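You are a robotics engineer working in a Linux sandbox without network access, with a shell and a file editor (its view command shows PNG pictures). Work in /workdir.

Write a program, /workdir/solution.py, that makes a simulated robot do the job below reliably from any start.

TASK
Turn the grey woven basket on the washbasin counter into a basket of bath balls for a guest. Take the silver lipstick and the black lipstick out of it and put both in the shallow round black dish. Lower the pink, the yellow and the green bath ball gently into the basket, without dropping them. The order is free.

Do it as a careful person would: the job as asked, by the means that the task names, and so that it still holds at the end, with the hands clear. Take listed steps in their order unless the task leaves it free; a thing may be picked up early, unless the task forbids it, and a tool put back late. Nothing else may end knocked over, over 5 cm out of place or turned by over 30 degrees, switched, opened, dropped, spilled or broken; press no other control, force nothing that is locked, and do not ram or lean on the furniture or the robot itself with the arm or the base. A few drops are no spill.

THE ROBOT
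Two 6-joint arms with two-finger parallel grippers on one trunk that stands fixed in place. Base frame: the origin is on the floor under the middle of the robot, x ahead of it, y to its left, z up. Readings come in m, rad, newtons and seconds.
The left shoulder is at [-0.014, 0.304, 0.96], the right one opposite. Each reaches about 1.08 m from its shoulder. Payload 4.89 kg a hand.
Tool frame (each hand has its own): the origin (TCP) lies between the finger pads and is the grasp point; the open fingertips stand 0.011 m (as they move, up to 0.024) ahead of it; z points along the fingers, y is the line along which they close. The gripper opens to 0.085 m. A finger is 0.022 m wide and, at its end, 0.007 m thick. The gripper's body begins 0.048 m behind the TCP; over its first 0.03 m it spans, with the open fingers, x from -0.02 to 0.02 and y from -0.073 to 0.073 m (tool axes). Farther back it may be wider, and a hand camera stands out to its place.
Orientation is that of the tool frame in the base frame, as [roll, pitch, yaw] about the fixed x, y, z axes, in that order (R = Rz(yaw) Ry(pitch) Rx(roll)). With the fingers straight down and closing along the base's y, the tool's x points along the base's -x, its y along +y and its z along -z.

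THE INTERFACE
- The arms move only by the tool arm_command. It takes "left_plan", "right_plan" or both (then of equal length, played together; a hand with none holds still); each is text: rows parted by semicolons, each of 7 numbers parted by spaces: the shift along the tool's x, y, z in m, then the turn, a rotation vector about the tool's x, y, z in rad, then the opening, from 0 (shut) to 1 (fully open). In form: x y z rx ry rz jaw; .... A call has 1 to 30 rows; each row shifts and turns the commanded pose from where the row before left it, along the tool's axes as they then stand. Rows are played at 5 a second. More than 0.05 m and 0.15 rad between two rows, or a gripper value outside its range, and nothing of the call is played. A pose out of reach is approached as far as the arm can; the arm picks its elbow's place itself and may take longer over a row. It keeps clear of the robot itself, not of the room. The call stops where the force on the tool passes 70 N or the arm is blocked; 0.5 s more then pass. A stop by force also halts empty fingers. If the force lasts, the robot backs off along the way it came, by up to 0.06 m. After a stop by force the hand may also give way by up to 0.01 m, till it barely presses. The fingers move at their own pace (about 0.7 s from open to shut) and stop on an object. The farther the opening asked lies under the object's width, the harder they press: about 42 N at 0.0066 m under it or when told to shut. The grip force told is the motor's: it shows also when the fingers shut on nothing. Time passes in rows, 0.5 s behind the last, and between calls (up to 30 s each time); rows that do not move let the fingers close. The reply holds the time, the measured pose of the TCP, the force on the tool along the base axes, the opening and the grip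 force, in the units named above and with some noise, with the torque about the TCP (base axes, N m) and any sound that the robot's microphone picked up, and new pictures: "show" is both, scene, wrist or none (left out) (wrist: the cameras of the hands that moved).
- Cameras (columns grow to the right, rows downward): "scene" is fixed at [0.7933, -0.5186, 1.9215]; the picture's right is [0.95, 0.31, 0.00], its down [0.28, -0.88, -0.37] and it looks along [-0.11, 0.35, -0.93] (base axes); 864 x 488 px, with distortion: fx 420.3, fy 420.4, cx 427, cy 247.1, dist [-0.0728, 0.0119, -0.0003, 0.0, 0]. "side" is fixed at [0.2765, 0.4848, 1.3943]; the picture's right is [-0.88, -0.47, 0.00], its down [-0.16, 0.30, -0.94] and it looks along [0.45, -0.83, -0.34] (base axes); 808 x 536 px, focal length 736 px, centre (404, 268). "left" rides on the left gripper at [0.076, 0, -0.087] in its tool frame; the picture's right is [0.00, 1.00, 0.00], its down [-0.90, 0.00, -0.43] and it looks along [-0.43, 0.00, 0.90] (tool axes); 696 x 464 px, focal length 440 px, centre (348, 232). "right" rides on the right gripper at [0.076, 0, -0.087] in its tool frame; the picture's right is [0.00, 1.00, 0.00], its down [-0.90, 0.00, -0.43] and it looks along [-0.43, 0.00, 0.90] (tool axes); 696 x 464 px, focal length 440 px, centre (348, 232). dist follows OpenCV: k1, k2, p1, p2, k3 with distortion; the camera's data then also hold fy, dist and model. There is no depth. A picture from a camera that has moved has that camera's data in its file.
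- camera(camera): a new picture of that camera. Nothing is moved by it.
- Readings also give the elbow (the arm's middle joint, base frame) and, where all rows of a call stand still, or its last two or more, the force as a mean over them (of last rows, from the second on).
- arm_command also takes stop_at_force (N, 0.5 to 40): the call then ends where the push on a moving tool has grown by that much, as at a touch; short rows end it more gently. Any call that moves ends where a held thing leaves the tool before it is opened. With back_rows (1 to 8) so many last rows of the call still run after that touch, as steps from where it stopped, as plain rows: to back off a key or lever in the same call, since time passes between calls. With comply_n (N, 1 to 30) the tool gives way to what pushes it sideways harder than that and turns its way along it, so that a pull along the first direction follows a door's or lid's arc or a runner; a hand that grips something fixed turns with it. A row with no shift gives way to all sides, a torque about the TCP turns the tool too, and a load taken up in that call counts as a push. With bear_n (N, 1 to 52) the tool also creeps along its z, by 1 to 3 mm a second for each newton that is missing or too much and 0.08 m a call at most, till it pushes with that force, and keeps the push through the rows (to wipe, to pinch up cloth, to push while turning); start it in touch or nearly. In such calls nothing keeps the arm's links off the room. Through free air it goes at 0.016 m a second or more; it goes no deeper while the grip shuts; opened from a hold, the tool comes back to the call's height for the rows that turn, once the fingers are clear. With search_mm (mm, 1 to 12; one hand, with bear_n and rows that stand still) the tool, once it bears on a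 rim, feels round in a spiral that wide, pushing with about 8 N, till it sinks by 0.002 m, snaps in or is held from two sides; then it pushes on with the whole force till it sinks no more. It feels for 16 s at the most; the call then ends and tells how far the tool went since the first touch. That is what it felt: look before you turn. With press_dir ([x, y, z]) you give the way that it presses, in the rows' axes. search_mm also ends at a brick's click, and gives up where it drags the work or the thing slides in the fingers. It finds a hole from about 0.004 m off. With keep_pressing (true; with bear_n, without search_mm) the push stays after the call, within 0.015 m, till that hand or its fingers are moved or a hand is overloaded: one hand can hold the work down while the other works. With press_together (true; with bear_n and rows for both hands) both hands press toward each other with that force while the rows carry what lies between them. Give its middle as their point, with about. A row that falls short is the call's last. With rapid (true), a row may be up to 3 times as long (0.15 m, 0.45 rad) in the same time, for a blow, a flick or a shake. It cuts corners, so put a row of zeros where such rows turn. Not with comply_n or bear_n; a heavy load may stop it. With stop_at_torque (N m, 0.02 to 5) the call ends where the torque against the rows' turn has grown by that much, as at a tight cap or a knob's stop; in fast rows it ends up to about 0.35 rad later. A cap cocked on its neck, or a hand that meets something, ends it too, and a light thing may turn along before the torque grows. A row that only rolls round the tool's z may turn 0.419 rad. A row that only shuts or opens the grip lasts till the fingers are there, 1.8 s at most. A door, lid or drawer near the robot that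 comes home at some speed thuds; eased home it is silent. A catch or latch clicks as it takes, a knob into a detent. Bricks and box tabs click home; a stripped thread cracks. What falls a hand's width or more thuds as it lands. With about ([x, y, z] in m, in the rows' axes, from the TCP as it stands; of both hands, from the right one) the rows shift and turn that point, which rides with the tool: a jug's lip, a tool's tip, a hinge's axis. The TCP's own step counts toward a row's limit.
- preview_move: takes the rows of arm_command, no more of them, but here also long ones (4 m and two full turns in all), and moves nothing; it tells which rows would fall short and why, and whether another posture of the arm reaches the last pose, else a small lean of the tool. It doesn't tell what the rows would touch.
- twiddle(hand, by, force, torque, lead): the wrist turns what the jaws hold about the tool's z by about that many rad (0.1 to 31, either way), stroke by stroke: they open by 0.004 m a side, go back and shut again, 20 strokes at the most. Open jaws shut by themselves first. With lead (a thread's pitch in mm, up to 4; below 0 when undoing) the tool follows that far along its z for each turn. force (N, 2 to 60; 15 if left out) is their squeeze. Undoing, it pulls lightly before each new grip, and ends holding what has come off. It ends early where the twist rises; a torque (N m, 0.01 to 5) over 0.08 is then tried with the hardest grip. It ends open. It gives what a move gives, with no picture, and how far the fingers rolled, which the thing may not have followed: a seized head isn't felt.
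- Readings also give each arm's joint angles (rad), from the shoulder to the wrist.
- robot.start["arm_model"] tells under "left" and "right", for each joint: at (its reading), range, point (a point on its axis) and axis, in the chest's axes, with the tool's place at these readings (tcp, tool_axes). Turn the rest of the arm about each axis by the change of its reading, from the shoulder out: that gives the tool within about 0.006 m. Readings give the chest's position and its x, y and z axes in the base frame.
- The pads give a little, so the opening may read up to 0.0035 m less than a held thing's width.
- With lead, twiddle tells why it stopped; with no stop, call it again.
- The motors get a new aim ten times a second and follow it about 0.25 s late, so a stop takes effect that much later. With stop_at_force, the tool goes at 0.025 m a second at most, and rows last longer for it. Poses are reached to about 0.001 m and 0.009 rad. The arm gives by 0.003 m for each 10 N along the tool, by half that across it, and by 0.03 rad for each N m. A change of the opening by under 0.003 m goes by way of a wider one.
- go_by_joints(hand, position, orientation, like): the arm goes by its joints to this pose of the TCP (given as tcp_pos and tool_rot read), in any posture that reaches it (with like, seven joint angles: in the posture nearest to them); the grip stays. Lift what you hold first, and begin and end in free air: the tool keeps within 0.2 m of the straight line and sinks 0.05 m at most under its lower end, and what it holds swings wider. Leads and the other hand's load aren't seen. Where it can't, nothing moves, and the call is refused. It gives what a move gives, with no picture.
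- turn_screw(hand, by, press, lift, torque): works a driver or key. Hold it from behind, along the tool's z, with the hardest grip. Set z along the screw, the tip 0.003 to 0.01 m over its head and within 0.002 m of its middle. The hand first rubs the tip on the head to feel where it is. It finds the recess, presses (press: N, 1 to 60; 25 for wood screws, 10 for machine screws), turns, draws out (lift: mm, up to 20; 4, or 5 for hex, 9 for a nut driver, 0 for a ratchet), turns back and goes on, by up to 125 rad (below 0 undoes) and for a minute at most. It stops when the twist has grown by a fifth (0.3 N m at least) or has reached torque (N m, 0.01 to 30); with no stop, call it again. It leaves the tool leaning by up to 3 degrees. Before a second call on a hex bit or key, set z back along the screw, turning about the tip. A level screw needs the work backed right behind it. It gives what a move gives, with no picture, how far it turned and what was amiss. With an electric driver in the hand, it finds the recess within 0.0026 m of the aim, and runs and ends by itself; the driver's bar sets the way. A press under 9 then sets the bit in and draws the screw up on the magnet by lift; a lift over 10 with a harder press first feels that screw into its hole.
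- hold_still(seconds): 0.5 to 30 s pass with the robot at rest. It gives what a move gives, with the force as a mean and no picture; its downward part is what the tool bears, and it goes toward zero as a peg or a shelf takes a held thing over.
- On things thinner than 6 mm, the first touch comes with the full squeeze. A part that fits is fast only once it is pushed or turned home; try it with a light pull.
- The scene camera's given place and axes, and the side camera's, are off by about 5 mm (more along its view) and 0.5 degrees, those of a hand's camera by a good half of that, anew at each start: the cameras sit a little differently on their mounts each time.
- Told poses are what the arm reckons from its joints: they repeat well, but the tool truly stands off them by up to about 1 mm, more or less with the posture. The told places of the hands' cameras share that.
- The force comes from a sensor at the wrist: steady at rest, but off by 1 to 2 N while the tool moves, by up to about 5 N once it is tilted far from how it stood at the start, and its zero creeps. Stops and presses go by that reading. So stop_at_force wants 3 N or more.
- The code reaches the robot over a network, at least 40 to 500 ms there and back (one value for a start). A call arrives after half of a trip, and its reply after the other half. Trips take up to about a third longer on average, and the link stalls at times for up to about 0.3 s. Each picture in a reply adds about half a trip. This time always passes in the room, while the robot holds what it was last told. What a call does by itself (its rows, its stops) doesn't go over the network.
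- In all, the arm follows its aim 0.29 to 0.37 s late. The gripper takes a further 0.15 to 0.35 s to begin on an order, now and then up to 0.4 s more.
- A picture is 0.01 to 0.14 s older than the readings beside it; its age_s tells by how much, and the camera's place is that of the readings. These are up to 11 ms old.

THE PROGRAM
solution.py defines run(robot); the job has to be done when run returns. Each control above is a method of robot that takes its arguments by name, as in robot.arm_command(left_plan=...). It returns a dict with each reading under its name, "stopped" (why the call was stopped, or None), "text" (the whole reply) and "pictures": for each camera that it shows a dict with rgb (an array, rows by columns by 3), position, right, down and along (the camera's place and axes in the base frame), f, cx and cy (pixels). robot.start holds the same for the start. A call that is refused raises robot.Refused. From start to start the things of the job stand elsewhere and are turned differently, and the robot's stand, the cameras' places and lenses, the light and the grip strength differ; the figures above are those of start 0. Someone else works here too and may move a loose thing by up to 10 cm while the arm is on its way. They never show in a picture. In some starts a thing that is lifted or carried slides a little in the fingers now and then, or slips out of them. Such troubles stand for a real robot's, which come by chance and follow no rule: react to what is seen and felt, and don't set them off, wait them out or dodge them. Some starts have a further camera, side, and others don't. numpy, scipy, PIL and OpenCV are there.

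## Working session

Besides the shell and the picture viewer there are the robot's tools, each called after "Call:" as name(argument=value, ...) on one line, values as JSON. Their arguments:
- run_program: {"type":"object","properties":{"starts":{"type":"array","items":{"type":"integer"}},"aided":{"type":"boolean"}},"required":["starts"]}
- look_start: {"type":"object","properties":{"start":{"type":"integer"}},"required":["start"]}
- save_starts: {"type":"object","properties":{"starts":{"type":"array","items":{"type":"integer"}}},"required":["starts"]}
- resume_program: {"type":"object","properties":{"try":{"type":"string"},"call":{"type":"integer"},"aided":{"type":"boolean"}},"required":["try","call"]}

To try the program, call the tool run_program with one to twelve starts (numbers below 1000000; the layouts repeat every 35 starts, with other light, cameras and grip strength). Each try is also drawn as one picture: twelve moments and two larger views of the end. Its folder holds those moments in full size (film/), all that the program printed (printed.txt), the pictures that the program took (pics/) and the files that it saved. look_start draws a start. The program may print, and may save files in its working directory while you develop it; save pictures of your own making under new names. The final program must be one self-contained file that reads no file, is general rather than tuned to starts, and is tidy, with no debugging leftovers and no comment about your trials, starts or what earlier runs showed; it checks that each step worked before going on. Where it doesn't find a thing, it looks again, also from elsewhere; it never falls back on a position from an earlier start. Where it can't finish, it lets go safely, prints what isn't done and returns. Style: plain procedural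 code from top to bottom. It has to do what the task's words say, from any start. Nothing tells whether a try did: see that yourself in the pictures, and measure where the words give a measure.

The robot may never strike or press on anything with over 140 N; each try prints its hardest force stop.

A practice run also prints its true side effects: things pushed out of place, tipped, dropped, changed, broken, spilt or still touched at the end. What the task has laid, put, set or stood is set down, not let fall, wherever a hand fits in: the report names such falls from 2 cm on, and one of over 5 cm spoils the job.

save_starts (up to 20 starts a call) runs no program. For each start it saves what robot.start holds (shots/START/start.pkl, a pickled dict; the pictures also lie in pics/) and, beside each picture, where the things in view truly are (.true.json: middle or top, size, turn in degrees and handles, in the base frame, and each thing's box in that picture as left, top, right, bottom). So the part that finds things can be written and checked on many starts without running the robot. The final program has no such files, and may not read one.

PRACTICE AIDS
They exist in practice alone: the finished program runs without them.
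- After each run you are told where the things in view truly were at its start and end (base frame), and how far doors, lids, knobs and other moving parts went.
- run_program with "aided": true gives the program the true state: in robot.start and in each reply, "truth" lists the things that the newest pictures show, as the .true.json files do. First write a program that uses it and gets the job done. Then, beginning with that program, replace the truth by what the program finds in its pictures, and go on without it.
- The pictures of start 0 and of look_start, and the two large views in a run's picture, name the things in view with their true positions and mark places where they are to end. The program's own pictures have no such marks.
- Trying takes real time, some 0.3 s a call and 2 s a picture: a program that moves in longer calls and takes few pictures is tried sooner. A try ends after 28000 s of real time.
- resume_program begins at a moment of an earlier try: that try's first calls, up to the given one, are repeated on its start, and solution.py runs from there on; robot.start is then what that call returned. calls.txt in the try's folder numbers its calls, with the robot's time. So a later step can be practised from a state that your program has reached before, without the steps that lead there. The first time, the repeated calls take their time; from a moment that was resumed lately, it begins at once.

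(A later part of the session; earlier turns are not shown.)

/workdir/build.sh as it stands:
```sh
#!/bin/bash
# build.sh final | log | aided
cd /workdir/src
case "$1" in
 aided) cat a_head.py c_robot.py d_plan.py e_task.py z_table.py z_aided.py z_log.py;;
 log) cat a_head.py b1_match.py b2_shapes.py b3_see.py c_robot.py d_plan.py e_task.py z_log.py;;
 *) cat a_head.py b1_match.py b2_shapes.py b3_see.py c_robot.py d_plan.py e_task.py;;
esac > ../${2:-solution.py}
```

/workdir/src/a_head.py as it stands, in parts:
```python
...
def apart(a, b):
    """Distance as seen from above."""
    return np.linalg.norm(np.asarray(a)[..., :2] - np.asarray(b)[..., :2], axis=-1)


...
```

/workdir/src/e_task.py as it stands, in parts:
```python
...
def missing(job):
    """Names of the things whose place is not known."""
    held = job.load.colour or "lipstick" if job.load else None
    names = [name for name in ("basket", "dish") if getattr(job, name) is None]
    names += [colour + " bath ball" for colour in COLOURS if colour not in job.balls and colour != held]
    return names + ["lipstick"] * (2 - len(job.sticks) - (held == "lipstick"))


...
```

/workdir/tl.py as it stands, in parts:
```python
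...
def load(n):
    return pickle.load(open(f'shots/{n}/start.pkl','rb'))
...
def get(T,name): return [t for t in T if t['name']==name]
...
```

```bash
cd /workdir; cat src/d_plan.py
```

```text
# ---------------------------------------------------------------- choosing grasps and places

def choice(hand, places, turns, cost, **more):
    best = int(np.argmin(cost))
    return SimpleNamespace(hand=hand, place=places[best], turn=turns[best], cost=cost[best], entry=np.zeros(3), **more)


def cheapest(choices, what):
    best = min(choices, key=lambda option: option.cost, default=None)
    if best is None or not np.isfinite(best.cost):
        raise Setback("no clear pose to " + what)
    return best


def headings(count):
    return np.arange(count) * 2 * np.pi / count


def stick_load(stick, place, turn):
    """A lipstick as it lies in a hand that grips it at this pose."""
    ends = (stick - place) @ turn
    inset = unit(ends[1] - ends[0]) * STICK_RADIUS
    spheres = np.c_[np.linspace(ends[0] + inset, ends[1] - inset, 6), np.full(6, STICK_RADIUS)]
    return SimpleNamespace(colour=None, source=stick, ends=ends, spheres=spheres, up=UP @ turn,
                           width=2 * STICK_RADIUS, carry=STICK_HOVER)


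def ball_load(colour, ball, centre, up):
    spheres = np.r_[centre, BALL_RADIUS][None]
    return SimpleNamespace(colour=colour, source=ball, spheres=spheres, up=up, width=2 * BALL_RADIUS, carry=BALL_HOVER)


def stick_grasp(job, hand, stick, lean):
    """The best grasp of a lipstick with a given lean about the line along which the fingers close."""
    axis = unit(stick[1] - stick[0])
    if axis[2] > 0.9:
        heading, behind, aside = combinations(headings(48), [0.011, 0.008], [0, -0.004, 0.004]).T
        grip = stick[1] - behind[:, None] * axis
        cost = 150 * (0.011 - behind) + 100 * np.abs(aside)
    else:
        heading, along, aside = combinations(np.arctan2(axis[1], axis[0]) + headings(2), np.arange(-2, 3) * 0.01, [0]).T
        behind = np.full(len(along), 0.007 - 0.011 * abs(np.sin(lean)))
        grip = stick.mean(0) + along[:, None] * axis
        cost = 60 * np.abs(along)
    turns = hand_turns(np.c_[heading, 0 * heading, np.full(len(heading), lean)])
    places = grip - aside[:, None] * turns[:, :, 0] - (tip_ahead(2 * STICK_RADIUS) - behind)[:, None] * turns[:, :, 2]
    cost += 2 * abs(lean) + rate(job, hand, places, turns, STICK_OPENING, STICK_HOVER, 0.005, skip=stick)
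    return choice(hand, places, turns, cost, thing=stick, hover=EMPTY_HOVER, opening=STICK_OPENING)


def set_down_pose(job, hand, load, spots, floor, spot_cost):
    """The best pose at which to set a held thing down on one of the spots, lying or standing as it was."""
    for post in job.posts:
        spot_cost = spot_cost + 15 * np.maximum(0.06 - apart(spots, post), 0)
    for stick in job.sticks:
        if stick is not load.source:
            spot_cost = spot_cost + 40 * np.maximum(0.04 - apart(spots, stick.mean(0)), 0)
    heading, spot = combinations(headings(36), np.arange(len(spots))).T
    spot = spot.astype(int)
    turns = (Rotation.from_euler("z", heading[:, None]) * Rotation.align_vectors([UP], [load.up])[0]).as_matrix()
    lowest = np.min(load.spheres[:, :3] @ load.up - load.spheres[:, 3])
    places = at_height(spots[spot] - (turns @ load.spheres[:, :3].mean(0))[:, :2], floor - lowest)
    opening = load.width + 0.009
    cost = rate(job, hand, places + 0.004 * UP, turns, opening, load.carry, 0.008, load.source, load.spheres)
    return choice(hand, places, turns, cost + spot_cost[spot], hover=load.carry, opening=opening)


def plan_stick_place(job, hand, load):
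    """In the dish if this grip allows it, else in the middle of the basket, where another grip can be taken."""
    spots = job.dish + 0.021 * ring(12)
    poses = [set_down_pose(job, hand, load, spots, DISH_FLOOR_Z, np.zeros(len(spots)))]
    if poses[0].cost > 4 and apart(load.source.mean(0), job.basket) > 0.022:
        spots = to_base(job.basket, combinations([-0.016, 0, 0.016], [-0.006, 0, 0.006]))
        poses.append(set_down_pose(job, hand, load, spots, FLOOR_Z, 5 + 30 * apart(spots, job.basket)))
    return min(poses, key=lambda pose: pose.cost)


def plan_stick(job):
    """The grasp of a lipstick that is easiest both to make and to take to the dish."""
    leans = np.radians([0, -10, 10, -18, 18, -26, 26, -32, 32, -38, 38, -44, 44, -50, 50])
    grasps = [stick_grasp(job, hand, stick, lean) for stick in sticks_to_move(job) for hand in job.arms for lean in leans]
    complete = []
    for grasp in sorted(grasps, key=lambda option: option.cost):
        if grasp.cost < min([np.inf] + [option.cost - 0.4 for option in complete]):
            grasp.load = stick_load(grasp.thing, grasp.place, grasp.turn)
            grasp.cost += plan_stick_place(job, grasp.hand, grasp.load).cost
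            complete.append(grasp)
    return cheapest(complete, "take a lipstick")


@lru_cache(maxsize=None)
def release_turns():
    """Hand orientations, in the basket's axes, among which a ball's release is chosen."""
    return hand_turns(combinations(headings(60), np.radians([-30, -24, -18, -12, -6, 0, 6, 12, 18, 24, 30]),
                                   np.radians([-36, -24, -12, 0, 12, 24, 36])))


def in_steps(lifts):
    return np.clip(np.ceil(lifts / LIFT_STEP), 0, 255).astype(np.uint8)


def wall_lifts(turns, centre):
    """How far over the floor a held ball must stay for the fingers to open, by orientation and spot."""
    points = placed(-turns @ centre, turns, finger_points(RELEASE_OPENING))
    over_rim = in_steps(RIM_Z + 0.001 - FLOOR_Z - BALL_MIDDLE - points[:, :, 2:])
    walls = []
    for axis, spots in enumerate(SPOTS):
        outside = np.abs(points[:, :, axis, None] + spots.astype(np.float32)) > BASKET_INNER[axis] - 0.001
        fits = np.abs(spots) + BALL_RADIUS < BASKET_INNER[axis] - 0.001
        walls.append(np.where(fits, np.max(outside * over_rim, 1), 255))
    return np.maximum(walls[0][:, :, None], walls[1][:, None, :])


@lru_cache(maxsize=None)
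def neighbour_lifts():
    """The lift that another ball forces, by orientation and by the offset between the two spots."""
    turns, fingers = release_turns(), finger_points(RELEASE_OPENING)
    x, y = (np.r_[spots + spots[0], spots[1:] + spots[-1]].astype(np.float32) for spots in SPOTS)
    lifts = np.tile(np.sqrt(np.maximum(0.0505 ** 2 - x[:, None] ** 2 - y ** 2, 0)), (len(turns), 1, 1))
    tips = fingers[(fingers[:, 2] > 0.012) | (np.abs(fingers[:, 2] - 0.002) < 0.002)]
    for point in placed(-turns @ held_centre(), turns, tips).transpose(1, 2, 0)[..., None, None]:
        square = (0.026 ** 2 - (point[0] + x[:, None]) ** 2) - (point[1] + y) ** 2
        np.maximum(lifts, (square > 0) * (np.sqrt(np.abs(square)) - point[2]), out=lifts)
    return in_steps(lifts)


def held_centre():
    return (tip_ahead(2 * BALL_RADIUS) - BALL_GRIP) * UP


def next_to(lifts, beside, spot):
    """The lifts once a further ball lies at a spot."""
    _, columns, rows = lifts.shape
    i, j = (int(np.argmin(np.abs(spots + value))) for spots, value in zip(SPOTS, spot))
    return np.maximum(lifts, beside[:, i:i + columns, j:j + rows])


def lift_cost(lifts):
    return (lifts * np.float32(LIFT_STEP / 0.006)) ** 2


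def release_options(job, hand, centre):
    """The hand orientations that can be used at the basket where it stands, with their lifts."""
    lifts = wall_lifts(release_turns(), centre)
    rows = np.flatnonzero(lifts.min((1, 2)) * LIFT_STEP < 0.022)
    turns = Rotation.from_euler("z", job.basket[2]).as_matrix() @ release_turns()[rows]
    options = SimpleNamespace(hand=hand, centre=centre, turns=turns, lifts=lifts[rows])
    usable = np.isfinite(rate_releases(job, options, lift_cost(options.lifts) + off_middle())[2])
    usable[0] |= not usable.any()
    options.turns, options.lifts, options.beside = turns[usable], lifts[rows[usable]], neighbour_lifts()[rows[usable]]
    return options


def off_middle():
    return (30 * np.hypot(SPOTS[0][:, None], SPOTS[1])).astype(np.float32)


def rate_releases(job, options, spot_cost, most=None):
    """For each orientation, or the most promising, at its cheapest spot: the tool's place, the lift, the cost."""
    rows = np.arange(len(spot_cost))
    i, j = np.unravel_index(spot_cost.reshape(len(rows), -1).argmin(1), spot_cost.shape[1:])
    lift, cost = options.lifts[rows, i, j] * LIFT_STEP, np.full(len(rows), np.inf)
    balls = at_height(to_base(job.basket, np.c_[SPOTS[0][i], SPOTS[1][j]]), FLOOR_Z + BALL_MIDDLE + lift)
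    places = balls - options.turns @ options.centre
    rows = np.argsort(spot_cost[rows, i, j])[:most]
    cost[rows] = spot_cost[rows, i[rows], j[rows]] + rate(
        job, options.hand, places[rows], options.turns[rows], RELEASE_OPENING, BALL_HOVER, 0.003, skip=job.basket)
    return places, lift, cost


def spot_costs(options, taken):
    """Lifts and costs for the next ball, given the spots taken; the second ball leaves room for the third."""
    lifts = options.lifts
    for spot in taken:
        lifts = next_to(lifts, options.beside, spot)
    cost = lift_cost(lifts) + off_middle() * (len(taken) == 0)
    if len(taken) == 1:
        lowest = lifts.min(0)
        after = np.full(lowest.shape, lift_cost(255))
        useful = np.argsort(lifts.min((1, 2)))[:600]
        some, beside = lifts[useful], options.beside[useful]
        for i, j in zip(*np.unravel_index(np.argsort(lowest, axis=None)[:200], lowest.shape)):
            after[i, j] = lift_cost(next_to(some, beside, (SPOTS[0][i], SPOTS[1][j])).min())
        cost += after
    return lifts, cost


def spots_taken(job, without=None):
    return [to_local(job.basket, ball) for ball in job.balls.values() if in_basket(job, ball) and ball is not without]


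def basket_place(job, hand, centre, up=None):
    """The best pose at which to let go of a ball; up, in tool axes, is the way that its top faces."""
    options = release_options(job, hand, centre)
    options.lifts, cost = spot_costs(options, spots_taken(job))
    cost += 2 * np.arccos(options.turns[:, 2] @ (-UP if up is None else up) * 0.9999)[:, None, None]
    places, lift, cost = rate_releases(job, options, cost, 150)
    pose = choice(hand, places, options.turns, cost, lift=lift[np.argmin(cost)], hover=BALL_HOVER, opening=RELEASE_OPENING)
    ball, roomy = pose.place + pose.turn @ centre, BASKET_INNER - BALL_RADIUS - 0.007
    pose.entry = at_height(to_base(job.basket, np.clip(to_local(job.basket, ball), -roomy, roomy)) - ball[:2], 0)
    return pose


def plan_ball(job):
    """The grasp of a bath ball that is easiest, leaning much as the hand will have to lean in the basket."""
    centre = held_centre()
    turns = hand_turns(combinations(headings(24), np.radians(np.arange(-24, 25, 8)), np.radians(np.arange(-36, 37, 12))))
    grasps = []
    for hand in sorted(job.arms, key=lambda name: name != job.hand):
        if any(grasp.cost < 5 for grasp in grasps):
            break
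        release = basket_place(job, hand, centre)
        tipping = 2 * np.arccos(turns[:, 2] @ release.turn[2] * 0.9999)
        for colour in balls_to_move(job) if np.isfinite(release.cost) else ():
            ball = job.balls[colour]
            places = ball - turns @ centre
            cost = tipping + rate(job, hand, places, turns, BALL_OPENING, BALL_HOVER, 0.008, skip=ball)
            cost += (apart(ball, job.aim[hand][0]) > 0.03) + 100 * max(release.lift - 0.012, 0)
            grasps.append(choice(hand, places, turns, cost, hover=EMPTY_HOVER, opening=BALL_OPENING))
            grasps[-1].load = ball_load(colour, ball, centre, grasps[-1].turn[2])
    return cheapest(grasps, "take a bath ball")


def push_pose(job, ball, goal):
    """The best way to slide a ball in the basket to a goal with a side or the back of the shut fingers."""
    way = unit(goal - ball)
    leans = np.radians(np.arange(-32, 33, 8))
    quarter, side_lean, lean, deep = combinations(np.arange(4), leans, leans[1:-1], [0.003, -0.002]).T
    facing = Rotation.from_euler("z", quarter[:, None] * np.pi / 2).as_matrix()
    turns = hand_turns(np.c_[np.full(len(lean), np.arctan2(way[1], way[0])), side_lean, lean]) @ facing
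    contact = facing[:, 0] * (BALL_RADIUS + np.array([0.011, 0.011, 0])) + np.outer(tip_ahead(0) - deep, UP)
    places = ball - np.einsum("nij,nj->ni", turns, contact) - 0.003 * way
    shift = goal - ball + 0.003 * way
    cost = 2 * np.abs(lean) + np.abs(side_lean) + (deep < 0) + 0.5 * (quarter % 2)
    for share in (0, 1):
        rows = np.isfinite(cost)
        cost[rows] += rate(job, job.hand, places[rows] + share * shift, turns[rows], 0.0, EMPTY_HOVER, 0.004, skip=ball)
    return choice(job.hand, places, turns, cost, ball=ball, shift=shift, hover=EMPTY_HOVER, opening=0.0)


def plan_push(job):
    """A push of a ball into a corner that lets the next balls be lowered further, or None if none is worth it."""
    if not spots_taken(job):
        return None
    options = release_options(job, job.hand, held_centre())
    present = spot_costs(options, spots_taken(job))[1].min()
    pushes = []
    for ball in job.balls.values():
        for corner in combinations([-1, 1], [-1, 1]) * (BASKET_INNER - BALL_RADIUS):
            goal, others = at_height(to_base(job.basket, corner), ball[2]), spots_taken(job, ball)
            if not in_basket(job, ball) or apart(goal, ball) < 0.004:
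                continue
            if all(rod_gap(other, to_local(job.basket, ball), corner) > 0.048 for other in others):
                forecast = spot_costs(options, others + [corner])[1].min()
                if forecast < present - 2.5:
                    pushes.append(push_pose(job, ball, goal))
                    pushes[-1].cost += forecast
    return min((push for push in pushes if np.isfinite(push.cost)), key=lambda push: push.cost, default=None)
```

```bash
cd /workdir; cat src/e_task.py src/z_log.py; cat replay.py
```

```text
# ---------------------------------------------------------------- the job

def sticks_to_move(job):
    return [stick for stick in job.sticks if not in_dish(job, stick.mean(0))]


def balls_to_move(job):
    return [colour for colour, ball in job.balls.items() if not in_basket(job, ball)]


def look_at(job, target, distance):
    """Take a hand camera to a clear pose over the target, a new one each time, and look."""
    turns = hand_turns(combinations(headings(24), np.radians([-15, 0, 15]), np.radians([-30, -15, 0, 15, 30])))
    sight = turns @ unit(np.array([-0.33, 0.0, 0.94]))
    cameras = target - distance * sight
    places = cameras - turns @ CAMERA_PLACE
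    cost = 3 * np.arccos(-sight[:, 2]) + sum(np.linalg.norm(cameras - view, axis=-1) < 0.06 for view in job.views)
    views = []
    for hand in [job.hand] if job.load else job.arms:
        slack, gap = clearance(job, hand, places, turns, job.width[hand], load=job.load.spheres if job.load else ())
        views.append(choice(hand, places, turns, cost + strain(job, hand, places, turns, np.where(gap > 0.02, slack, -1))))
    view = cheapest(views, "look from")
    take_over(job, view.hand)
    travel(job, view.place, view.turn)
    job.views = job.views[-3:] + [view.place + view.turn @ CAMERA_PLACE]
    look(job)


def missing(job):
    """Names of the things whose place is not known."""
    held = job.load.colour or "lipstick" if job.load else None
    names = [name for name in ("basket", "dish") if getattr(job, name) is None]
    names += [colour + " bath ball" for colour in COLOURS if colour not in job.balls and colour != held]
    return names + ["lipstick"] * (2 - len(job.sticks) - (held == "lipstick"))


def post_unsure(job):
    return job.dish is not None and np.ptp(job.posts, axis=0).max() > 0.015


def survey(job):
    """Look over the counter, from more and more places while something is missing or unsure."""
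    job.surveying = True
    for u, v, distance in SURVEY_POINTS:
        look_at(job, at_height(to_base(job.counter, (u, v)), COUNTER_Z), distance)
        if job.basket is not None and "lipstick" in missing(job):
            look_at(job, at_height(job.basket, RIM_Z), 0.22)
        if job.dish is not None and ("lipstick" in missing(job) or post_unsure(job)):
            look_at(job, at_height(job.dish, COUNTER_Z + POST_HEIGHT / 2), 0.24)
        if not (missing(job) or job.doubt or post_unsure(job)):
            break
    job.surveying, job.unfound = False, len(missing(job))


def hover_over(job, plan, pose=None):
    """Go over the planned pose, look and plan anew, until the new plan is for the spot that was looked at."""
    pose, before = pose or plan(), None
    for _ in range(5):
        if pose is None:
            break
        take_over(job, pose.hand)
        if not job.load and job.width[job.hand] != pose.opening:
            set_opening(job, pose.opening)
        travel(job, at_height(pose.place + pose.entry, pose.hover), pose.turn)
        if before and pose.hand == before.hand and apart(pose.place, before.place) < 0.02:
            return pose
        look(job)
        if job.basket is None or job.dish is None:
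            break
        before, pose = pose, plan()
    raise Setback("the things are not where they were")


def lower(job, *places):
    """Go down by way of these places, slowly to the last, until a touch; returns the height left over it."""
    for place in places:
        slow = place is places[-1]
        if move(job, place, step=0.002 if slow else 0.005, touch=3 if slow else 4):
            break
    return job.aim[job.hand][0][2] - places[-1][2]


def rise(job, height):
    """Go straight up to a height, slowly at first."""
    place = job.aim[job.hand][0]
    if place[2] < height - 0.04:
        move(job, place + 0.03 * UP, step=0.008)
    if place[2] < height - 0.001:
        move(job, at_height(place, height), step=0.02)


def holding(job):
    return abs(job.reading[job.hand + "_opening"] - job.load.width) < 0.008


def pick_up(job, plan):
    grasp = hover_over(job, lambda: plan(job))
    if lower(job, grasp.place + 0.004 * UP, grasp.place) > 0.002:
        raise Setback("the fingers met something on the way down")
    job.load = grasp.load
    set_opening(job, 0.0)
    if not holding(job):
        job.load = None
        set_opening(job, grasp.opening)
        raise Setback("the grip missed")
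    job.sticks = [stick for stick in job.sticks if stick is not job.load.source]
    job.balls.pop(job.load.colour, None)
    rise(job, job.load.carry)


def let_go(job, opening):
    """Open the hand, note where the thing was left, and draw the hand up."""
    place, turn = job.aim[job.hand]
    if job.load.colour:
        job.balls[job.load.colour] = at_height(place + turn @ job.load.spheres[0, :3], FLOOR_Z + BALL_MIDDLE)
    else:
        job.sticks.append(place + job.load.ends @ turn.T)
    job.load = None
    set_opening(job, opening)
    rise(job, EMPTY_HOVER)


def put_stick(job):
    pose = hover_over(job, lambda: cheapest([plan_stick_place(job, job.hand, job.load)], "set the lipstick down"))
    dish = job.dish
    if not move(job, pose.place + 0.02 * UP, step=0.005, touch=4):
        look(job)
        if job.dish is None or apart(job.dish, dish) > 0.008:
            raise Setback("the dish has moved")
        move(job, pose.place - 0.01 * UP, step=0.002, touch=3)
    if not -0.009 < job.aim[job.hand][0][2] - pose.place[2] < 0.018:
        raise Setback("the lipstick did not come to rest where it should")
    let_go(job, pose.opening)
    look(job)


def put_ball(job):
    centre = job.load.spheres[0, :3]
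    pose = hover_over(job, lambda: cheapest([basket_place(job, job.hand, centre, job.load.up)], "lower the ball"))
    to_rim = RIM_Z - FLOOR_Z - BALL_MIDDLE - pose.lift
    depth = 0.004 if pose.lift < 0.002 else 0.001
    way = [pose.place + max(to_rim - 0.03, 0.004) * UP, pose.place - depth * UP]
    if pose.entry.any():
        way.insert(0, pose.place + pose.entry + max(to_rim - 0.006, 0.008) * UP)
    lift = lower(job, *way) + pose.lift - depth
    if lift > 0.016 + 0.004 * job.setbacks_in_a_row:
        raise Setback("the ball could not be lowered nearer than %.0f mm to the basket's floor" % (1000 * lift))
    let_go(job, pose.opening)
    look_at(job, at_height(job.basket, RIM_Z), 0.2)


def make_room(job, push):
    push = hover_over(job, lambda: plan_push(job), push)
    job.pushes += 1
    if lower(job, push.place + 0.004 * UP, push.place) > 0.002:
        raise Setback("the fingers met something in the basket")
    move(job, push.place + push.shift, step=0.003, touch=7)
    push.ball += job.aim[job.hand][0] - push.place - 0.003 * unit(push.shift)
    move(job, job.aim[job.hand][0] - 0.002 * unit(push.shift))
    rise(job, push.hover)
    look_at(job, at_height(job.basket, RIM_Z), 0.2)


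def next_step(job):
    """Do what comes next, going by what was last seen. Tells whether there was anything to do."""
    if job.surveying or len(missing(job)) > job.unfound:
        survey(job)
    elif job.basket is None or job.dish is None:
        raise Setback("the basket or the dish is not to be seen")
    elif job.load:
        (put_ball if job.load.colour else put_stick)(job)
    elif sticks_to_move(job):
        pick_up(job, plan_stick)
    elif balls_to_move(job):
        push = plan_push(job) if job.pushes < 5 else None
        if push:
            make_room(job, push)
        else:
            pick_up(job, plan_ball)
    else:
        survey(job)
        return bool(sticks_to_move(job) or balls_to_move(job))
    return True


def recover(job, setback):
    """After a setback: find out whether the load is still held, and draw the hand up."""
    print("Setback:", setback)
    job.setbacks_in_a_row += 1
    job.surveying = True
    job.reading = job.robot.hold_still(seconds=1.0)
    if job.load and not holding(job):
        job.load = None
    try:
        rise(job, job.load.carry if job.load else EMPTY_HOVER)
    except Setback as further:
        print("Setback:", further)


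def begin(robot):
    start = robot.start
    arms = {hand: read_arm(start, hand) for hand in ("right", "left")}
    home = {hand: measured_pose(start, hand) for hand in arms}
    resting = {}
    for hand, other in (("right", "left"), ("left", "right")):
        place, turn = home[other]
        _, _, spheres, radii = posture(arms[other], place[None], turn[None])
        resting[hand] = np.vstack([np.c_[spheres[0], radii][::2], np.r_[place - 0.05 * turn[:, 2], 0.11]]).astype(np.float32)
    return SimpleNamespace(
        robot=robot, reading=start, hand="right", arms=arms, home=home, aim=dict(home), resting=resting,
        width=dict.fromkeys(arms, FULL_OPENING), load=None, views=[], surveying=True, unfound=0, pushes=0, setbacks_in_a_row=0,
        counter=None, doubt=0.025, mountings={}, whites={hand: [] for hand in arms}, post_votes=None, basket=None, dish=None, posts=[], balls={}, sticks=[])


def set_aside(job):
    """Put what is held down on a free part of the counter."""
    spots = to_base(job.counter, combinations(np.arange(-0.48, -0.2, 0.04), np.arange(-0.32, -0.05, 0.04)))
    pose = cheapest([set_down_pose(job, job.hand, job.load, spots, COUNTER_Z, np.zeros(len(spots)))], "set the load aside")
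    travel(job, at_height(pose.place, pose.hover), pose.turn)
    lower(job, pose.place + 0.01 * UP, pose.place - 0.008 * UP)
    let_go(job, pose.opening)


def finish(job):
    """Leave the hands empty and clear of the counter, and say what is not done."""
    for _ in range(3):
        try:
            if job.load:
                set_aside(job)
            travel(job, *job.home[job.hand])
            break
        except Setback as setback:
            recover(job, setback)
    undone = ["the %s was not found" % name for name in missing(job)]
    undone += ["a lipstick is not in the dish" for _ in sticks_to_move(job)]
    undone += ["the %s bath ball is not in the basket" % colour for colour in balls_to_move(job)]
    undone += ["the hand still holds something"] * bool(job.load)
    print("Not done: " + "; ".join(undone) if undone else "Done: the lipsticks are in the dish, the balls in the basket.")


def run(robot):
    job = begin(robot)
    first_look(job)
    if job.counter is None:
        print("Not done: no camera shows the washbasin counter, so nothing was moved.")
        return
    for _ in range(60):
        held = job.load
        try:
            if job.setbacks_in_a_row > 7 or not next_step(job):
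                break
            if held and not job.load:
                job.setbacks_in_a_row = 0
        except Setback as setback:
            recover(job, setback)
    finish(job)


import pickle, time
class Logged:
    def __init__(s, robot): s.r=robot; s.start=robot.start; s.Refused=robot.Refused; s.n=0; s.log=[]; s.job=None; s.t0=time.process_time()
    def note(s,name,r,kw):
        s.n+=1; j=s.job; h=j.hand if j else 'right'
        if name=='camera':
            p=r['pictures'][kw['camera']]; q=dict(p); q['rgb']=cv2.imencode('.png',p['rgb'])[1]
            s.log.append(dict(call=s.n,camera=kw['camera'],picture=q,truth=r.get('truth'),reading={k:v for k,v in j.reading.items() if k not in('pictures','truth')},
                 state=pickle.dumps({k:getattr(j,k) for k in vars(j) if k not in('robot','reading')})))
            if not FAKE: pickle.dump(s.log,open('looks.pkl','wb'))
            print('#%d camera %s'%(s.n,kw['camera'])); return r
        extra=[l for l in r['text'].split('\n') if not l.startswith(('left_','right_','chest','clock','right joints','left joints'))]
        if VERBOSE or extra: print('#%d t%.1f cpu%.0f'%(s.n,r['clock'],time.process_time()-s.t0),name[:4],h[0],np.round(r[h+'_tcp_pos'],4).tolist(),np.degrees(r[h+'_tool_rot']).round().tolist(),'F',r[h+'_contact_force'],'w',r[h+'_opening'],[e[:110] for e in extra] or '')
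        return r
    def arm_command(s,**kw): return s.note('arm',s.r.arm_command(**kw),kw)
    def hold_still(s,**kw): return s.note('hold',s.r.hold_still(**kw),kw)
    def camera(s,**kw): return s.note('camera',s.r.camera(**kw),kw)
VERBOSE=True; FAKE=False
_begin=begin
def begin(robot):
    w=Logged(robot); job=_begin(w); w.job=job
    if not FAKE: pickle.dump(robot.start,open('start.pkl','wb'))
    return job
def _trace(name):
    f=globals()[name]
    def g(job,*a,**k):
        t=time.process_time()
        if name not in PLANS: print('==',name,*[getattr(x,'__name__','') for x in a])
        r=f(job,*a,**k)
        if name in PLANS and r is not None:
            ang=np.degrees(Rotation.from_matrix(r.turn).as_euler('ZXY' )); b=job.basket
            lean=np.degrees(np.arccos(-r.turn[2,2]*.999999))
            print('   ',name,r.hand,r.place.round(4),'lean %.0f cost %.2f'%(lean,r.cost),'lift %.1f'%(r.lift*1000) if hasattr(r,'lift') else '','fc %.1f'%r.forecast if hasattr(r,'forecast') else '','%.1fs'%(time.process_time()-t))
        return r
    g.__name__=name; globals()[name]=g
PLANS=('plan_stick','plan_ball','plan_push','basket_place')
for _n in PLANS+('survey','pick_up','put_stick','put_ball','make_room','recover'): _trace(_n)
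"""replay.py RUN.. : feed logged pictures through the vision code and compare with truth"""
import sys, pickle, time, glob, os, lk, tl
exec(''.join(open(f'src/{f}.py').read() for f in 'a_head b1_match b2_shapes b3_see c_robot d_plan e_task z_table'.split()))
np.set_printoptions(precision=1,suppress=True,linewidth=190)
def draw(im,view,outline,col):
    for a,b in pixels(view,outline).reshape(-1,2):
        if abs(a)<3000 and abs(b)<3000:
            m=(a+b)/2; a=m+(a-m)*.5; b=m+(b-m)*.5
            cv2.line(im,(int(a.real*16),int(a.imag*16)),(int(b.real*16),int(b.imag*16)),col,1,cv2.LINE_AA,4)
def overlay(job,l):
    v=read_view(l['picture'],job.mountings[l['camera']]); im=tl.gam(l['picture']['rgb'],.6).copy()
    draw(im,v,moved_by(np.r_[to_base(job.counter,BASIN_MIDDLE),job.counter[2]][None],counter_outline()),(0,255,255))
    if job.basket is not None: draw(im,v,moved_by(job.basket[None],rim_outline(0,10)),(255,0,0))
    if job.dish is not None:
        draw(im,v,pieces(at_height(job.dish+circle(DISH_RADIUS,48),.872)),(255,0,0))
        for p in job.posts: draw(im,v,pieces(at_height(np.tile(p,(12,1)),np.linspace(.872,.975,12))),(255,0,255))
    for c,b in job.balls.items(): draw(im,v,ball_outlines(v,b[None]),dict(pink=(255,0,0),yellow=(0,0,255),green=(0,160,0))[c])
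    for s in job.sticks: draw(im,v,stick_outlines(v,s[None]),(0,255,0))
    if job.load:
        place,turn=measured_pose(l['reading'],l['camera']); draw(im,v,ball_outlines(v,place+job.load.spheres[:,:3]@turn.T,turn@job.load.up) if job.load.colour else stick_outlines(v,(place+job.load.ends@turn.T)[None]),(0,0,255))
    return im
def replay(run,show=(),quiet=False):
    S=pickle.load(open(f'runs/{run}/start.pkl','rb')); n=int(run.split('start')[1]); now={}
    robot=SimpleNamespace(start=S,camera=lambda camera:dict(pictures={camera:now.get('p') or S['pictures'][camera]}))
    job=begin(robot); first_look(job); ims=[]; prev=None; E=[]; known={}
    for i,l in enumerate(lk.looks(run)):
        if l['camera'] not in('left','right'): continue
        st=SimpleNamespace(**pickle.loads(l['state'])); job.hand=l['camera']; job.reading=l['reading']; now['p']=l['picture']; place,turn=measured_pose(job.reading,job.hand)
        T=l['truth'] or []
        if st.load and not prev:
            src=st.load.source if hasattr(st.load,'source') else place
            if st.load.colour:
                c=min(job.balls,key=lambda c:apart(job.balls[c],src)); del job.balls[c]; st.load.colour=c
            else: job.sticks=[s for s in job.sticks if s is not min(job.sticks,key=lambda k:apart(k.mean(0),np.reshape(src,(-1,3)).mean(0)))]
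        if st.load and prev: st.load.colour=prev.colour
        if st.load and not hasattr(st.load,'up'): st.load.up=-UP
        if prev and not st.load:
            if prev.colour:
                new=[b for b in st.balls.values() if in_basket(job,b) and all(apart(b,o)>.02 for o in job.balls.values())]
                if new: job.balls[prev.colour]=new[-1]
            elif st.sticks: job.sticks.append(st.sticks[-1])
        job.surveying=False; job.load=prev=st.load; t=time.time(); look(job); msg=[]; t=time.time()-t
        if i==0 or job.doubt: tr=LAYOUTS[n%35,4:]; msg.append('counter %s %.1f doubt %g'%(to_local(tr,to_base(job.counter,(-.3,-.05)))*1e3-(-300,-50),((job.counter[2]-tr[2])*57.3+180)%360-180,job.doubt))
        for t_ in tl.get(T,'woven basket'):
            if job.basket is not None:
                e=apart(job.basket,t_['centre'])*1e3; a=(np.degrees(job.basket[2])-t_['yaw']+90)%180-90; E.append(('basket',e))
                if e>4 or abs(a)>2: msg.append('basket off %.1f %.1f'%(e,a))
        for t_ in tl.get(T,'ring dish'):
            f=[*t_['centre'][:2],np.radians(t_['yaw'])]
            if job.dish is not None:
                e=apart(job.dish,to_base(f,(-.0007,.0018)))*1e3; d=apart(np.array(job.posts),to_base(f,(.052,.014)))*1e3; E.append(('dish',e))
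                if e>5 or d.min()>6 or d.max()>15: msg.append('dish off %.1f posts %d %.0f..%.0f'%(e,len(d),d.min(),d.max()))
        tb=[np.array(t_['centre']) for t_ in tl.get(T,'bath fizzer')]
        for b in tb:
            if job.load and job.load.colour and np.linalg.norm(b-place)<.04:
                e=(job.load.spheres[0,:3]-(b-[0,0,.002]-place)@turn)*1e3; E.append(('held',np.linalg.norm(e[[0,2]])))
                if abs(e[[0,2]]).max()>3: msg.append('held off %s'%e)
                continue
            e=min([apart(b,o) for o in job.balls.values()]+[9])*1e3; E.append(('ball',e))
            if e>4.5: msg.append('ball off %.1f %s'%(e,'in' if in_basket(job,b) else ''))
        for t_ in tl.get(T,'lipstick'):
            b=np.array(t_['centre'])
            if job.load and np.linalg.norm(b-place)<.07 and b[2]>.9: continue
            e=min([apart(b,o.T@[.535,.465]) for o in job.sticks]+[9])*1e3; E.append(('stick',e))
            if e>4: msg.append('stick off %.1f'%e)
        if missing(job): msg.append('MISSING %s'%missing(job))
        last,msg=known.get('m',()),[m for m in msg]; known['m']=msg; msg=[m for m in msg if m not in last and not (m.startswith('dish') and float(m.split()[2])<6)]
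        if msg and not quiet: print(run,i,'h%.2f %.1fs'%(l['picture']['position'][2],t),'; '.join(msg),flush=True)
        if i in show: ims.append(overlay(job,l)); cv2.putText(ims[-1],'%s %d'%(run,i),(4,16),0,.5,(255,255,0),1)
        if show and i>=max(show): break
    return E,ims
if __name__=='__main__':
    E=[];ims=[]
    for a in sys.argv[1:]:
        run,*show=a.split(':'); e,im=replay(os.path.basename(run),[int(s) for s in show],bool(show)); E+=e; ims+=im
    if ims: lk.sheet(ims,'v/p.png',2)
    else:
        for k in ('basket','dish','ball','held','stick'): print(k,np.percentile([e for kk,e in E if kk==k] or [0],[50,90,98,100]))
```

```bash
cd /workdir; cat >> src/z_log.py <<'EOF'
_look=look
def look(job):
    t=time.process_time(); _look(job); T=job.robot.log[-1]['truth'] or []; msg=[]
    place=job.aim[job.hand][0]
    for x in T:
        n=x.get('name',x.get('kind','')); c=np.array(x.get('centre',[0,0,0]))
        if 'woven basket' in n and job.basket is not None: msg.append('bk %.0f'%(1e3*apart(job.basket,c)))
        if 'ring dish' in n and job.dish is not None: msg.append('di %.0f'%(1e3*apart(job.dish,c)))
        if 'fizzer' in n and not (job.load and np.linalg.norm(c-place)<.04): msg.append('b %.0f'%min([999]+[1e3*apart(o,c) for o in job.balls.values()]))
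        if 'lipstick' in n and not (job.load and np.linalg.norm(c-place)<.06): msg.append('s %.0f'%min([999]+[1e3*apart(o.mean(0),c) for o in job.sticks]))
    print('    saw[%d]'%(len(job.robot.log)-1),' '.join(msg),'posts',len(job.posts),'MISSING %s'%missing(job) if missing(job) else '','doubt' if job.doubt else '','%.1fs'%(time.process_time()-t))
EOF
cat tl.py | head -30; python - <<'EOF'
import json
print(json.load(open('/workdir/shots/0/pics/000_scene.true.json')) if __import__('os').path.exists('/workdir/shots/0/pics/000_scene.true.json') else __import__('os').listdir('/workdir/shots/0'))
EOF
./build.sh log
```

```text
import pickle, json, glob, numpy as np, cv2
def load(n):
    return pickle.load(open(f'shots/{n}/start.pkl','rb'))
def truth(n):
    T={}
    for f in glob.glob(f'shots/{n}/pics/*.true.json'):
        for t in json.load(open(f))['things']:
            T[(t['name'],tuple(t['centre']))]=t
    return [T[k] for k in sorted(T)]
def project(p, P):
    P=np.atleast_2d(np.asarray(P,float)); d=P-np.asarray(p['position'])
    z=d@np.asarray(p['along']); x=d@np.asarray(p['right'])/z; y=d@np.asarray(p['down'])/z
    if p.get('dist') is not None:
        k1,k2,p1,p2,k3=p['dist']; r2=x*x+y*y; g=1+k1*r2+k2*r2*r2+k3*r2**3
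        x,y=x*g+2*p1*x*y+p2*(r2+2*x*x), y*g+p1*(r2+2*y*y)+2*p2*x*y
    return np.stack([p['f']*x+p['cx'], p.get('fy',p['f'])*y+p['cy']],-1)
def ortho(p, c, yaw, w, h, res, z):
    u=np.array([np.cos(yaw),np.sin(yaw),0]); v=np.array([-np.sin(yaw),np.cos(yaw),0])
    a=(np.arange(int(w/res))+.5)*res-w/2; b=h/2-(np.arange(int(h/res))+.5)*res
    A,B=np.meshgrid(a,b); P=np.array([c[0],c[1],z])+A[...,None]*u+B[...,None]*v
    q=project(p,P.reshape(-1,3)).reshape(*A.shape,2).astype(np.float32)
    return cv2.remap(p['rgb'],q[...,0],q[...,1],cv2.INTER_CUBIC)
def get(T,name): return [t for t in T if t['name']==name]
def room(n):
    """true room frame: origin at default dish place, angle of depth axis"""
    T=truth(n); d=get(T,'ring dish')[0]
    if n%35==13: return np.array([0.92,-0.437]), np.radians(-45)
    if n%35 in (23,26,27): return np.array([0.92,-0.437]), np.radians(-45)
    return np.array(d['centre'][:2]), np.radians(d['yaw']+90)
def toroom(n,P):
{'time_s': 0.0, 'things': [{'name': 'lipstick', 'centre': [0.829, -0.336, 0.887], 'size': [0.02, 0.02, 0.067], 'yaw': -125.0, 'tilt': 0, 'foot_top_z': [0.854, 0.921], 'box': [463, 339, 474, 348]}, {'name': 'ring dish', 'centre': [0.92, -0.437, 0.912], 'size': [0.115, 0.112, 0.125], 'yaw': -135.0, 'tilt': 0, 'foot_top_z': [0.85, 0.975], 'box': [470, 368, 518, 419]}, {'name': 'lipstick', 'centre': [0.776, -0.327, 0.887], 'size': [0.02, 0.02, 0.067], 'yaw': -125.0, 'tilt': 0, 'foot_top_z': [0.854, 0.921], 'box': [445, 329, 456, 338]}, {'name': 'bath fizzer', 'centre': [0.815, -0.167, 0.874], 'size': [0.05, 0.05, 0.047], 'yaw': -134.0, 'tilt': 0, 'foot_top_z': [0.85, 0.897], 'box': [472, 269, 491, 287]}, {'name': 'woven basket', 'centre': [0.82, -0.311, 0.894], 'size': [0.128, 0.108, 0.088], 'yaw': -135.0, 'tilt': 0, 'foot_top_z':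 [0.85, 0.938], 'box': [436, 294, 505, 363]}, {'name': 'bath fizzer', 'centre': [0.65, -0.204, 0.874], 'size': [0.05, 0.05, 0.047], 'yaw': -65.0, 'tilt': 0, 'foot_top_z': [0.85, 0.897], 'box': [407, 263, 427, 282]}, {'name': 'bath fizzer', 'centre': [0.707, -0.276, 0.874], 'size': [0.05, 0.05, 0.047], 'yaw': -38.0, 'tilt': 0, 'foot_top_z': [0.85, 0.897], 'box': [420, 294, 440, 314]}]}
```

```bash
cd /workdir; python - <<'EOF'
s=open('src/z_log.py').read()
s=s.replace("import pickle, time\n","""import pickle, time, builtins
def print(*a):
    t=' '.join(str(x) for x in a)
    with open('log.txt','a') as f: f.write(t+'\\n')
    if FAKE or t.startswith(('Setback','Done','Not done')): builtins.print(t)
""",1)
open('src/z_log.py','w').write(s)
EOF
./build.sh log
```

```text
(no output)
```

Call:
run_program(starts=[0,1,2], aided=true)

```text
start 0: the program ran to its end; ended at 285 s after 139 calls; force stops 0; side effects: none; picture: runs/011_start0/film.png
truly, at the start (base frame, m): lipstick middle [0.829, -0.336, 0.887], turned -125.0 degrees; ring dish middle [0.92, -0.437, 0.912], turned -135.0 degrees; lipstick middle [0.776, -0.327, 0.887], turned -125.0 degrees; bath fizzer middle [0.815, -0.167, 0.874], turned -134.0 degrees; woven basket middle [0.82, -0.311, 0.894], turned -135.0 degrees; bath fizzer middle [0.65, -0.204, 0.874], turned -65.0 degrees; bath fizzer middle [0.707, -0.276, 0.874], turned -38.0 degrees
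truly, at the end (base frame, m): lipstick middle [0.898, -0.438, 0.888], turned -180.0 degrees; ring dish middle [0.92, -0.437, 0.912], turned -135.0 degrees; lipstick middle [0.93, -0.42, 0.888], turned 0.0 degrees; bath fizzer middle [0.809, -0.277, 0.89], turned -65.0 degrees; woven basket middle [0.818, -0.308, 0.894], turned -134.0 degrees; bath fizzer middle [0.858, -0.302, 0.878], turned -72.0 degrees; bath fizzer middle [0.818, -0.336, 0.878], turned -51.0 degrees
truly, parts that move: spray trigger turns from 0 (shut) to 22 (open) degrees: -0 at the start, -0 to -0 on the way, -0 at the end; soap dispenser pump slides from 0 (shut) to 14 (open) mm: -0 at the start, -0 to -0 on the way, -0 at the end
Setback: the ball could not be lowered nearer than 17 mm to the basket's floor
Done: the lipsticks are in the dish, the balls in the basket.

start 1: the program ran to its end; ended at 278 s after 134 calls; force stops 0; side effects: none; picture: runs/011_start1/film.png
truly, at the start (base frame, m): lipstick middle [0.808, -0.322, 0.887], turned -112.0 degrees; ring dish middle [0.92, -0.437, 0.912], turned -135.0 degrees; bath fizzer middle [0.745, -0.102, 0.874], turned -93.0 degrees; woven basket middle [0.794, -0.299, 0.894], turned -122.0 degrees; bath fizzer middle [0.694, -0.165, 0.874], turned -135.0 degrees; bath fizzer middle [0.686, -0.247, 0.874], turned -135.0 degrees; lipstick cap middle [0.755, -0.324, 0.904], turned -112.0 degrees; basin tap lever middle [0.707, -0.698, 0.953], turned to -0.0 degrees (shut 0.0, open 25.0); lipstick cap middle [0.808, -0.322, 0.904], turned -112.0 degrees; basin tap heat collar middle [0.72, -0.711, 0.936], turned to 0.0 degrees (shut 45.0, open -45.0)
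truly, at the end (base frame, m): lipstick middle [0.88, -0.362, 0.888], turned -139.0 degrees; ring dish middle [0.89, -0.382, 0.912], turned -137.0 degrees; lipstick middle [0.914, -0.383, 0.888], turned -172.0 degrees; bath fizzer middle [0.785, -0.273, 0.878], turned -167.0 degrees; woven basket middle [0.796, -0.301, 0.894], turned -122.0 degrees; bath fizzer middle [0.797, -0.329, 0.878], turned -147.0 degrees; bath fizzer middle [0.836, -0.285, 0.878], turned -134.0 degrees; basin tap lever middle [0.707, -0.698, 0.953], turned to -0.0 degrees (shut 0.0, open 25.0)
truly, parts that move: basin tap lever turns from 0 (shut) to 25 (open) degrees: -0 at the start, -0 to -0 on the way, -0 at the end; basin tap heat collar turns from 45 (shut) to -45 (open) degrees: 0 at the start, 0 to 0 on the way, 0 at the end; spray trigger turns from 0 (shut) to 22 (open) degrees: -0 at the start, -0 to -0 on the way, -0 at the end; soap dispenser pump slides from 0 (shut) to 14 (open) mm: -0 at the start, -0 to -0 on the way, -0 at the end; first aid tin lid turns from 0 (shut) to 100 (open) degrees: -0 at the start, -0 to -0 on the way, -0 at the end
Done: the lipsticks are in the dish, the balls in the basket.

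start 2: the program ran to its end; ended at 280 s after 142 calls; force stops 0; side effects: none; picture: runs/011_start2/film.png
truly, at the start (base frame, m): lipstick middle [0.817, -0.306, 0.887], turned -27.0 degrees; ring dish middle [0.92, -0.437, 0.912], turned -135.0 degrees; lipstick middle [0.815, -0.359, 0.887], turned -27.0 degrees; bath fizzer middle [0.81, -0.15, 0.874], turned -140.0 degrees; woven basket middle [0.793, -0.318, 0.894], turned -37.0 degrees; bath fizzer middle [0.883, -0.244, 0.874], turned 61.0 degrees; bath fizzer middle [0.66, -0.252, 0.874], turned -175.0 degrees; basin tap lever middle [0.707, -0.698, 0.953], turned to -0.0 degrees (shut 0.0, open 25.0)
truly, at the end (base frame, m): lipstick middle [0.926, -0.416, 0.888], turned -105.0 degrees; ring dish middle [0.92, -0.437, 0.912], turned -135.0 degrees; lipstick middle [0.906, -0.447, 0.888], turned -80.0 degrees; bath fizzer middle [0.793, -0.289, 0.878], turned 0.0 degrees; woven basket middle [0.794, -0.317, 0.894], turned -38.0 degrees; bath fizzer middle [0.786, -0.343, 0.878], turned 43.0 degrees; bath fizzer middle [0.836, -0.32, 0.878], turned 164.0 degrees; basin tap lever middle [0.707, -0.698, 0.953], turned to -0.0 degrees (shut 0.0, open 25.0)
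truly, parts that move: basin tap lever turns from 0 (shut) to 25 (open) degrees: -0 at the start, -0 to -0 on the way, -0 at the end; spray trigger turns from 0 (shut) to 22 (open) degrees: -0 at the start, -0 to -0 on the way, -0 at the end; soap dispenser pump slides from 0 (shut) to 14 (open) mm: -0 at the start, -0 to -0 on the way, -0 at the end
Setback: the fingers met something on the way down
Done: the lipsticks are in the dish, the balls in the basket.
```

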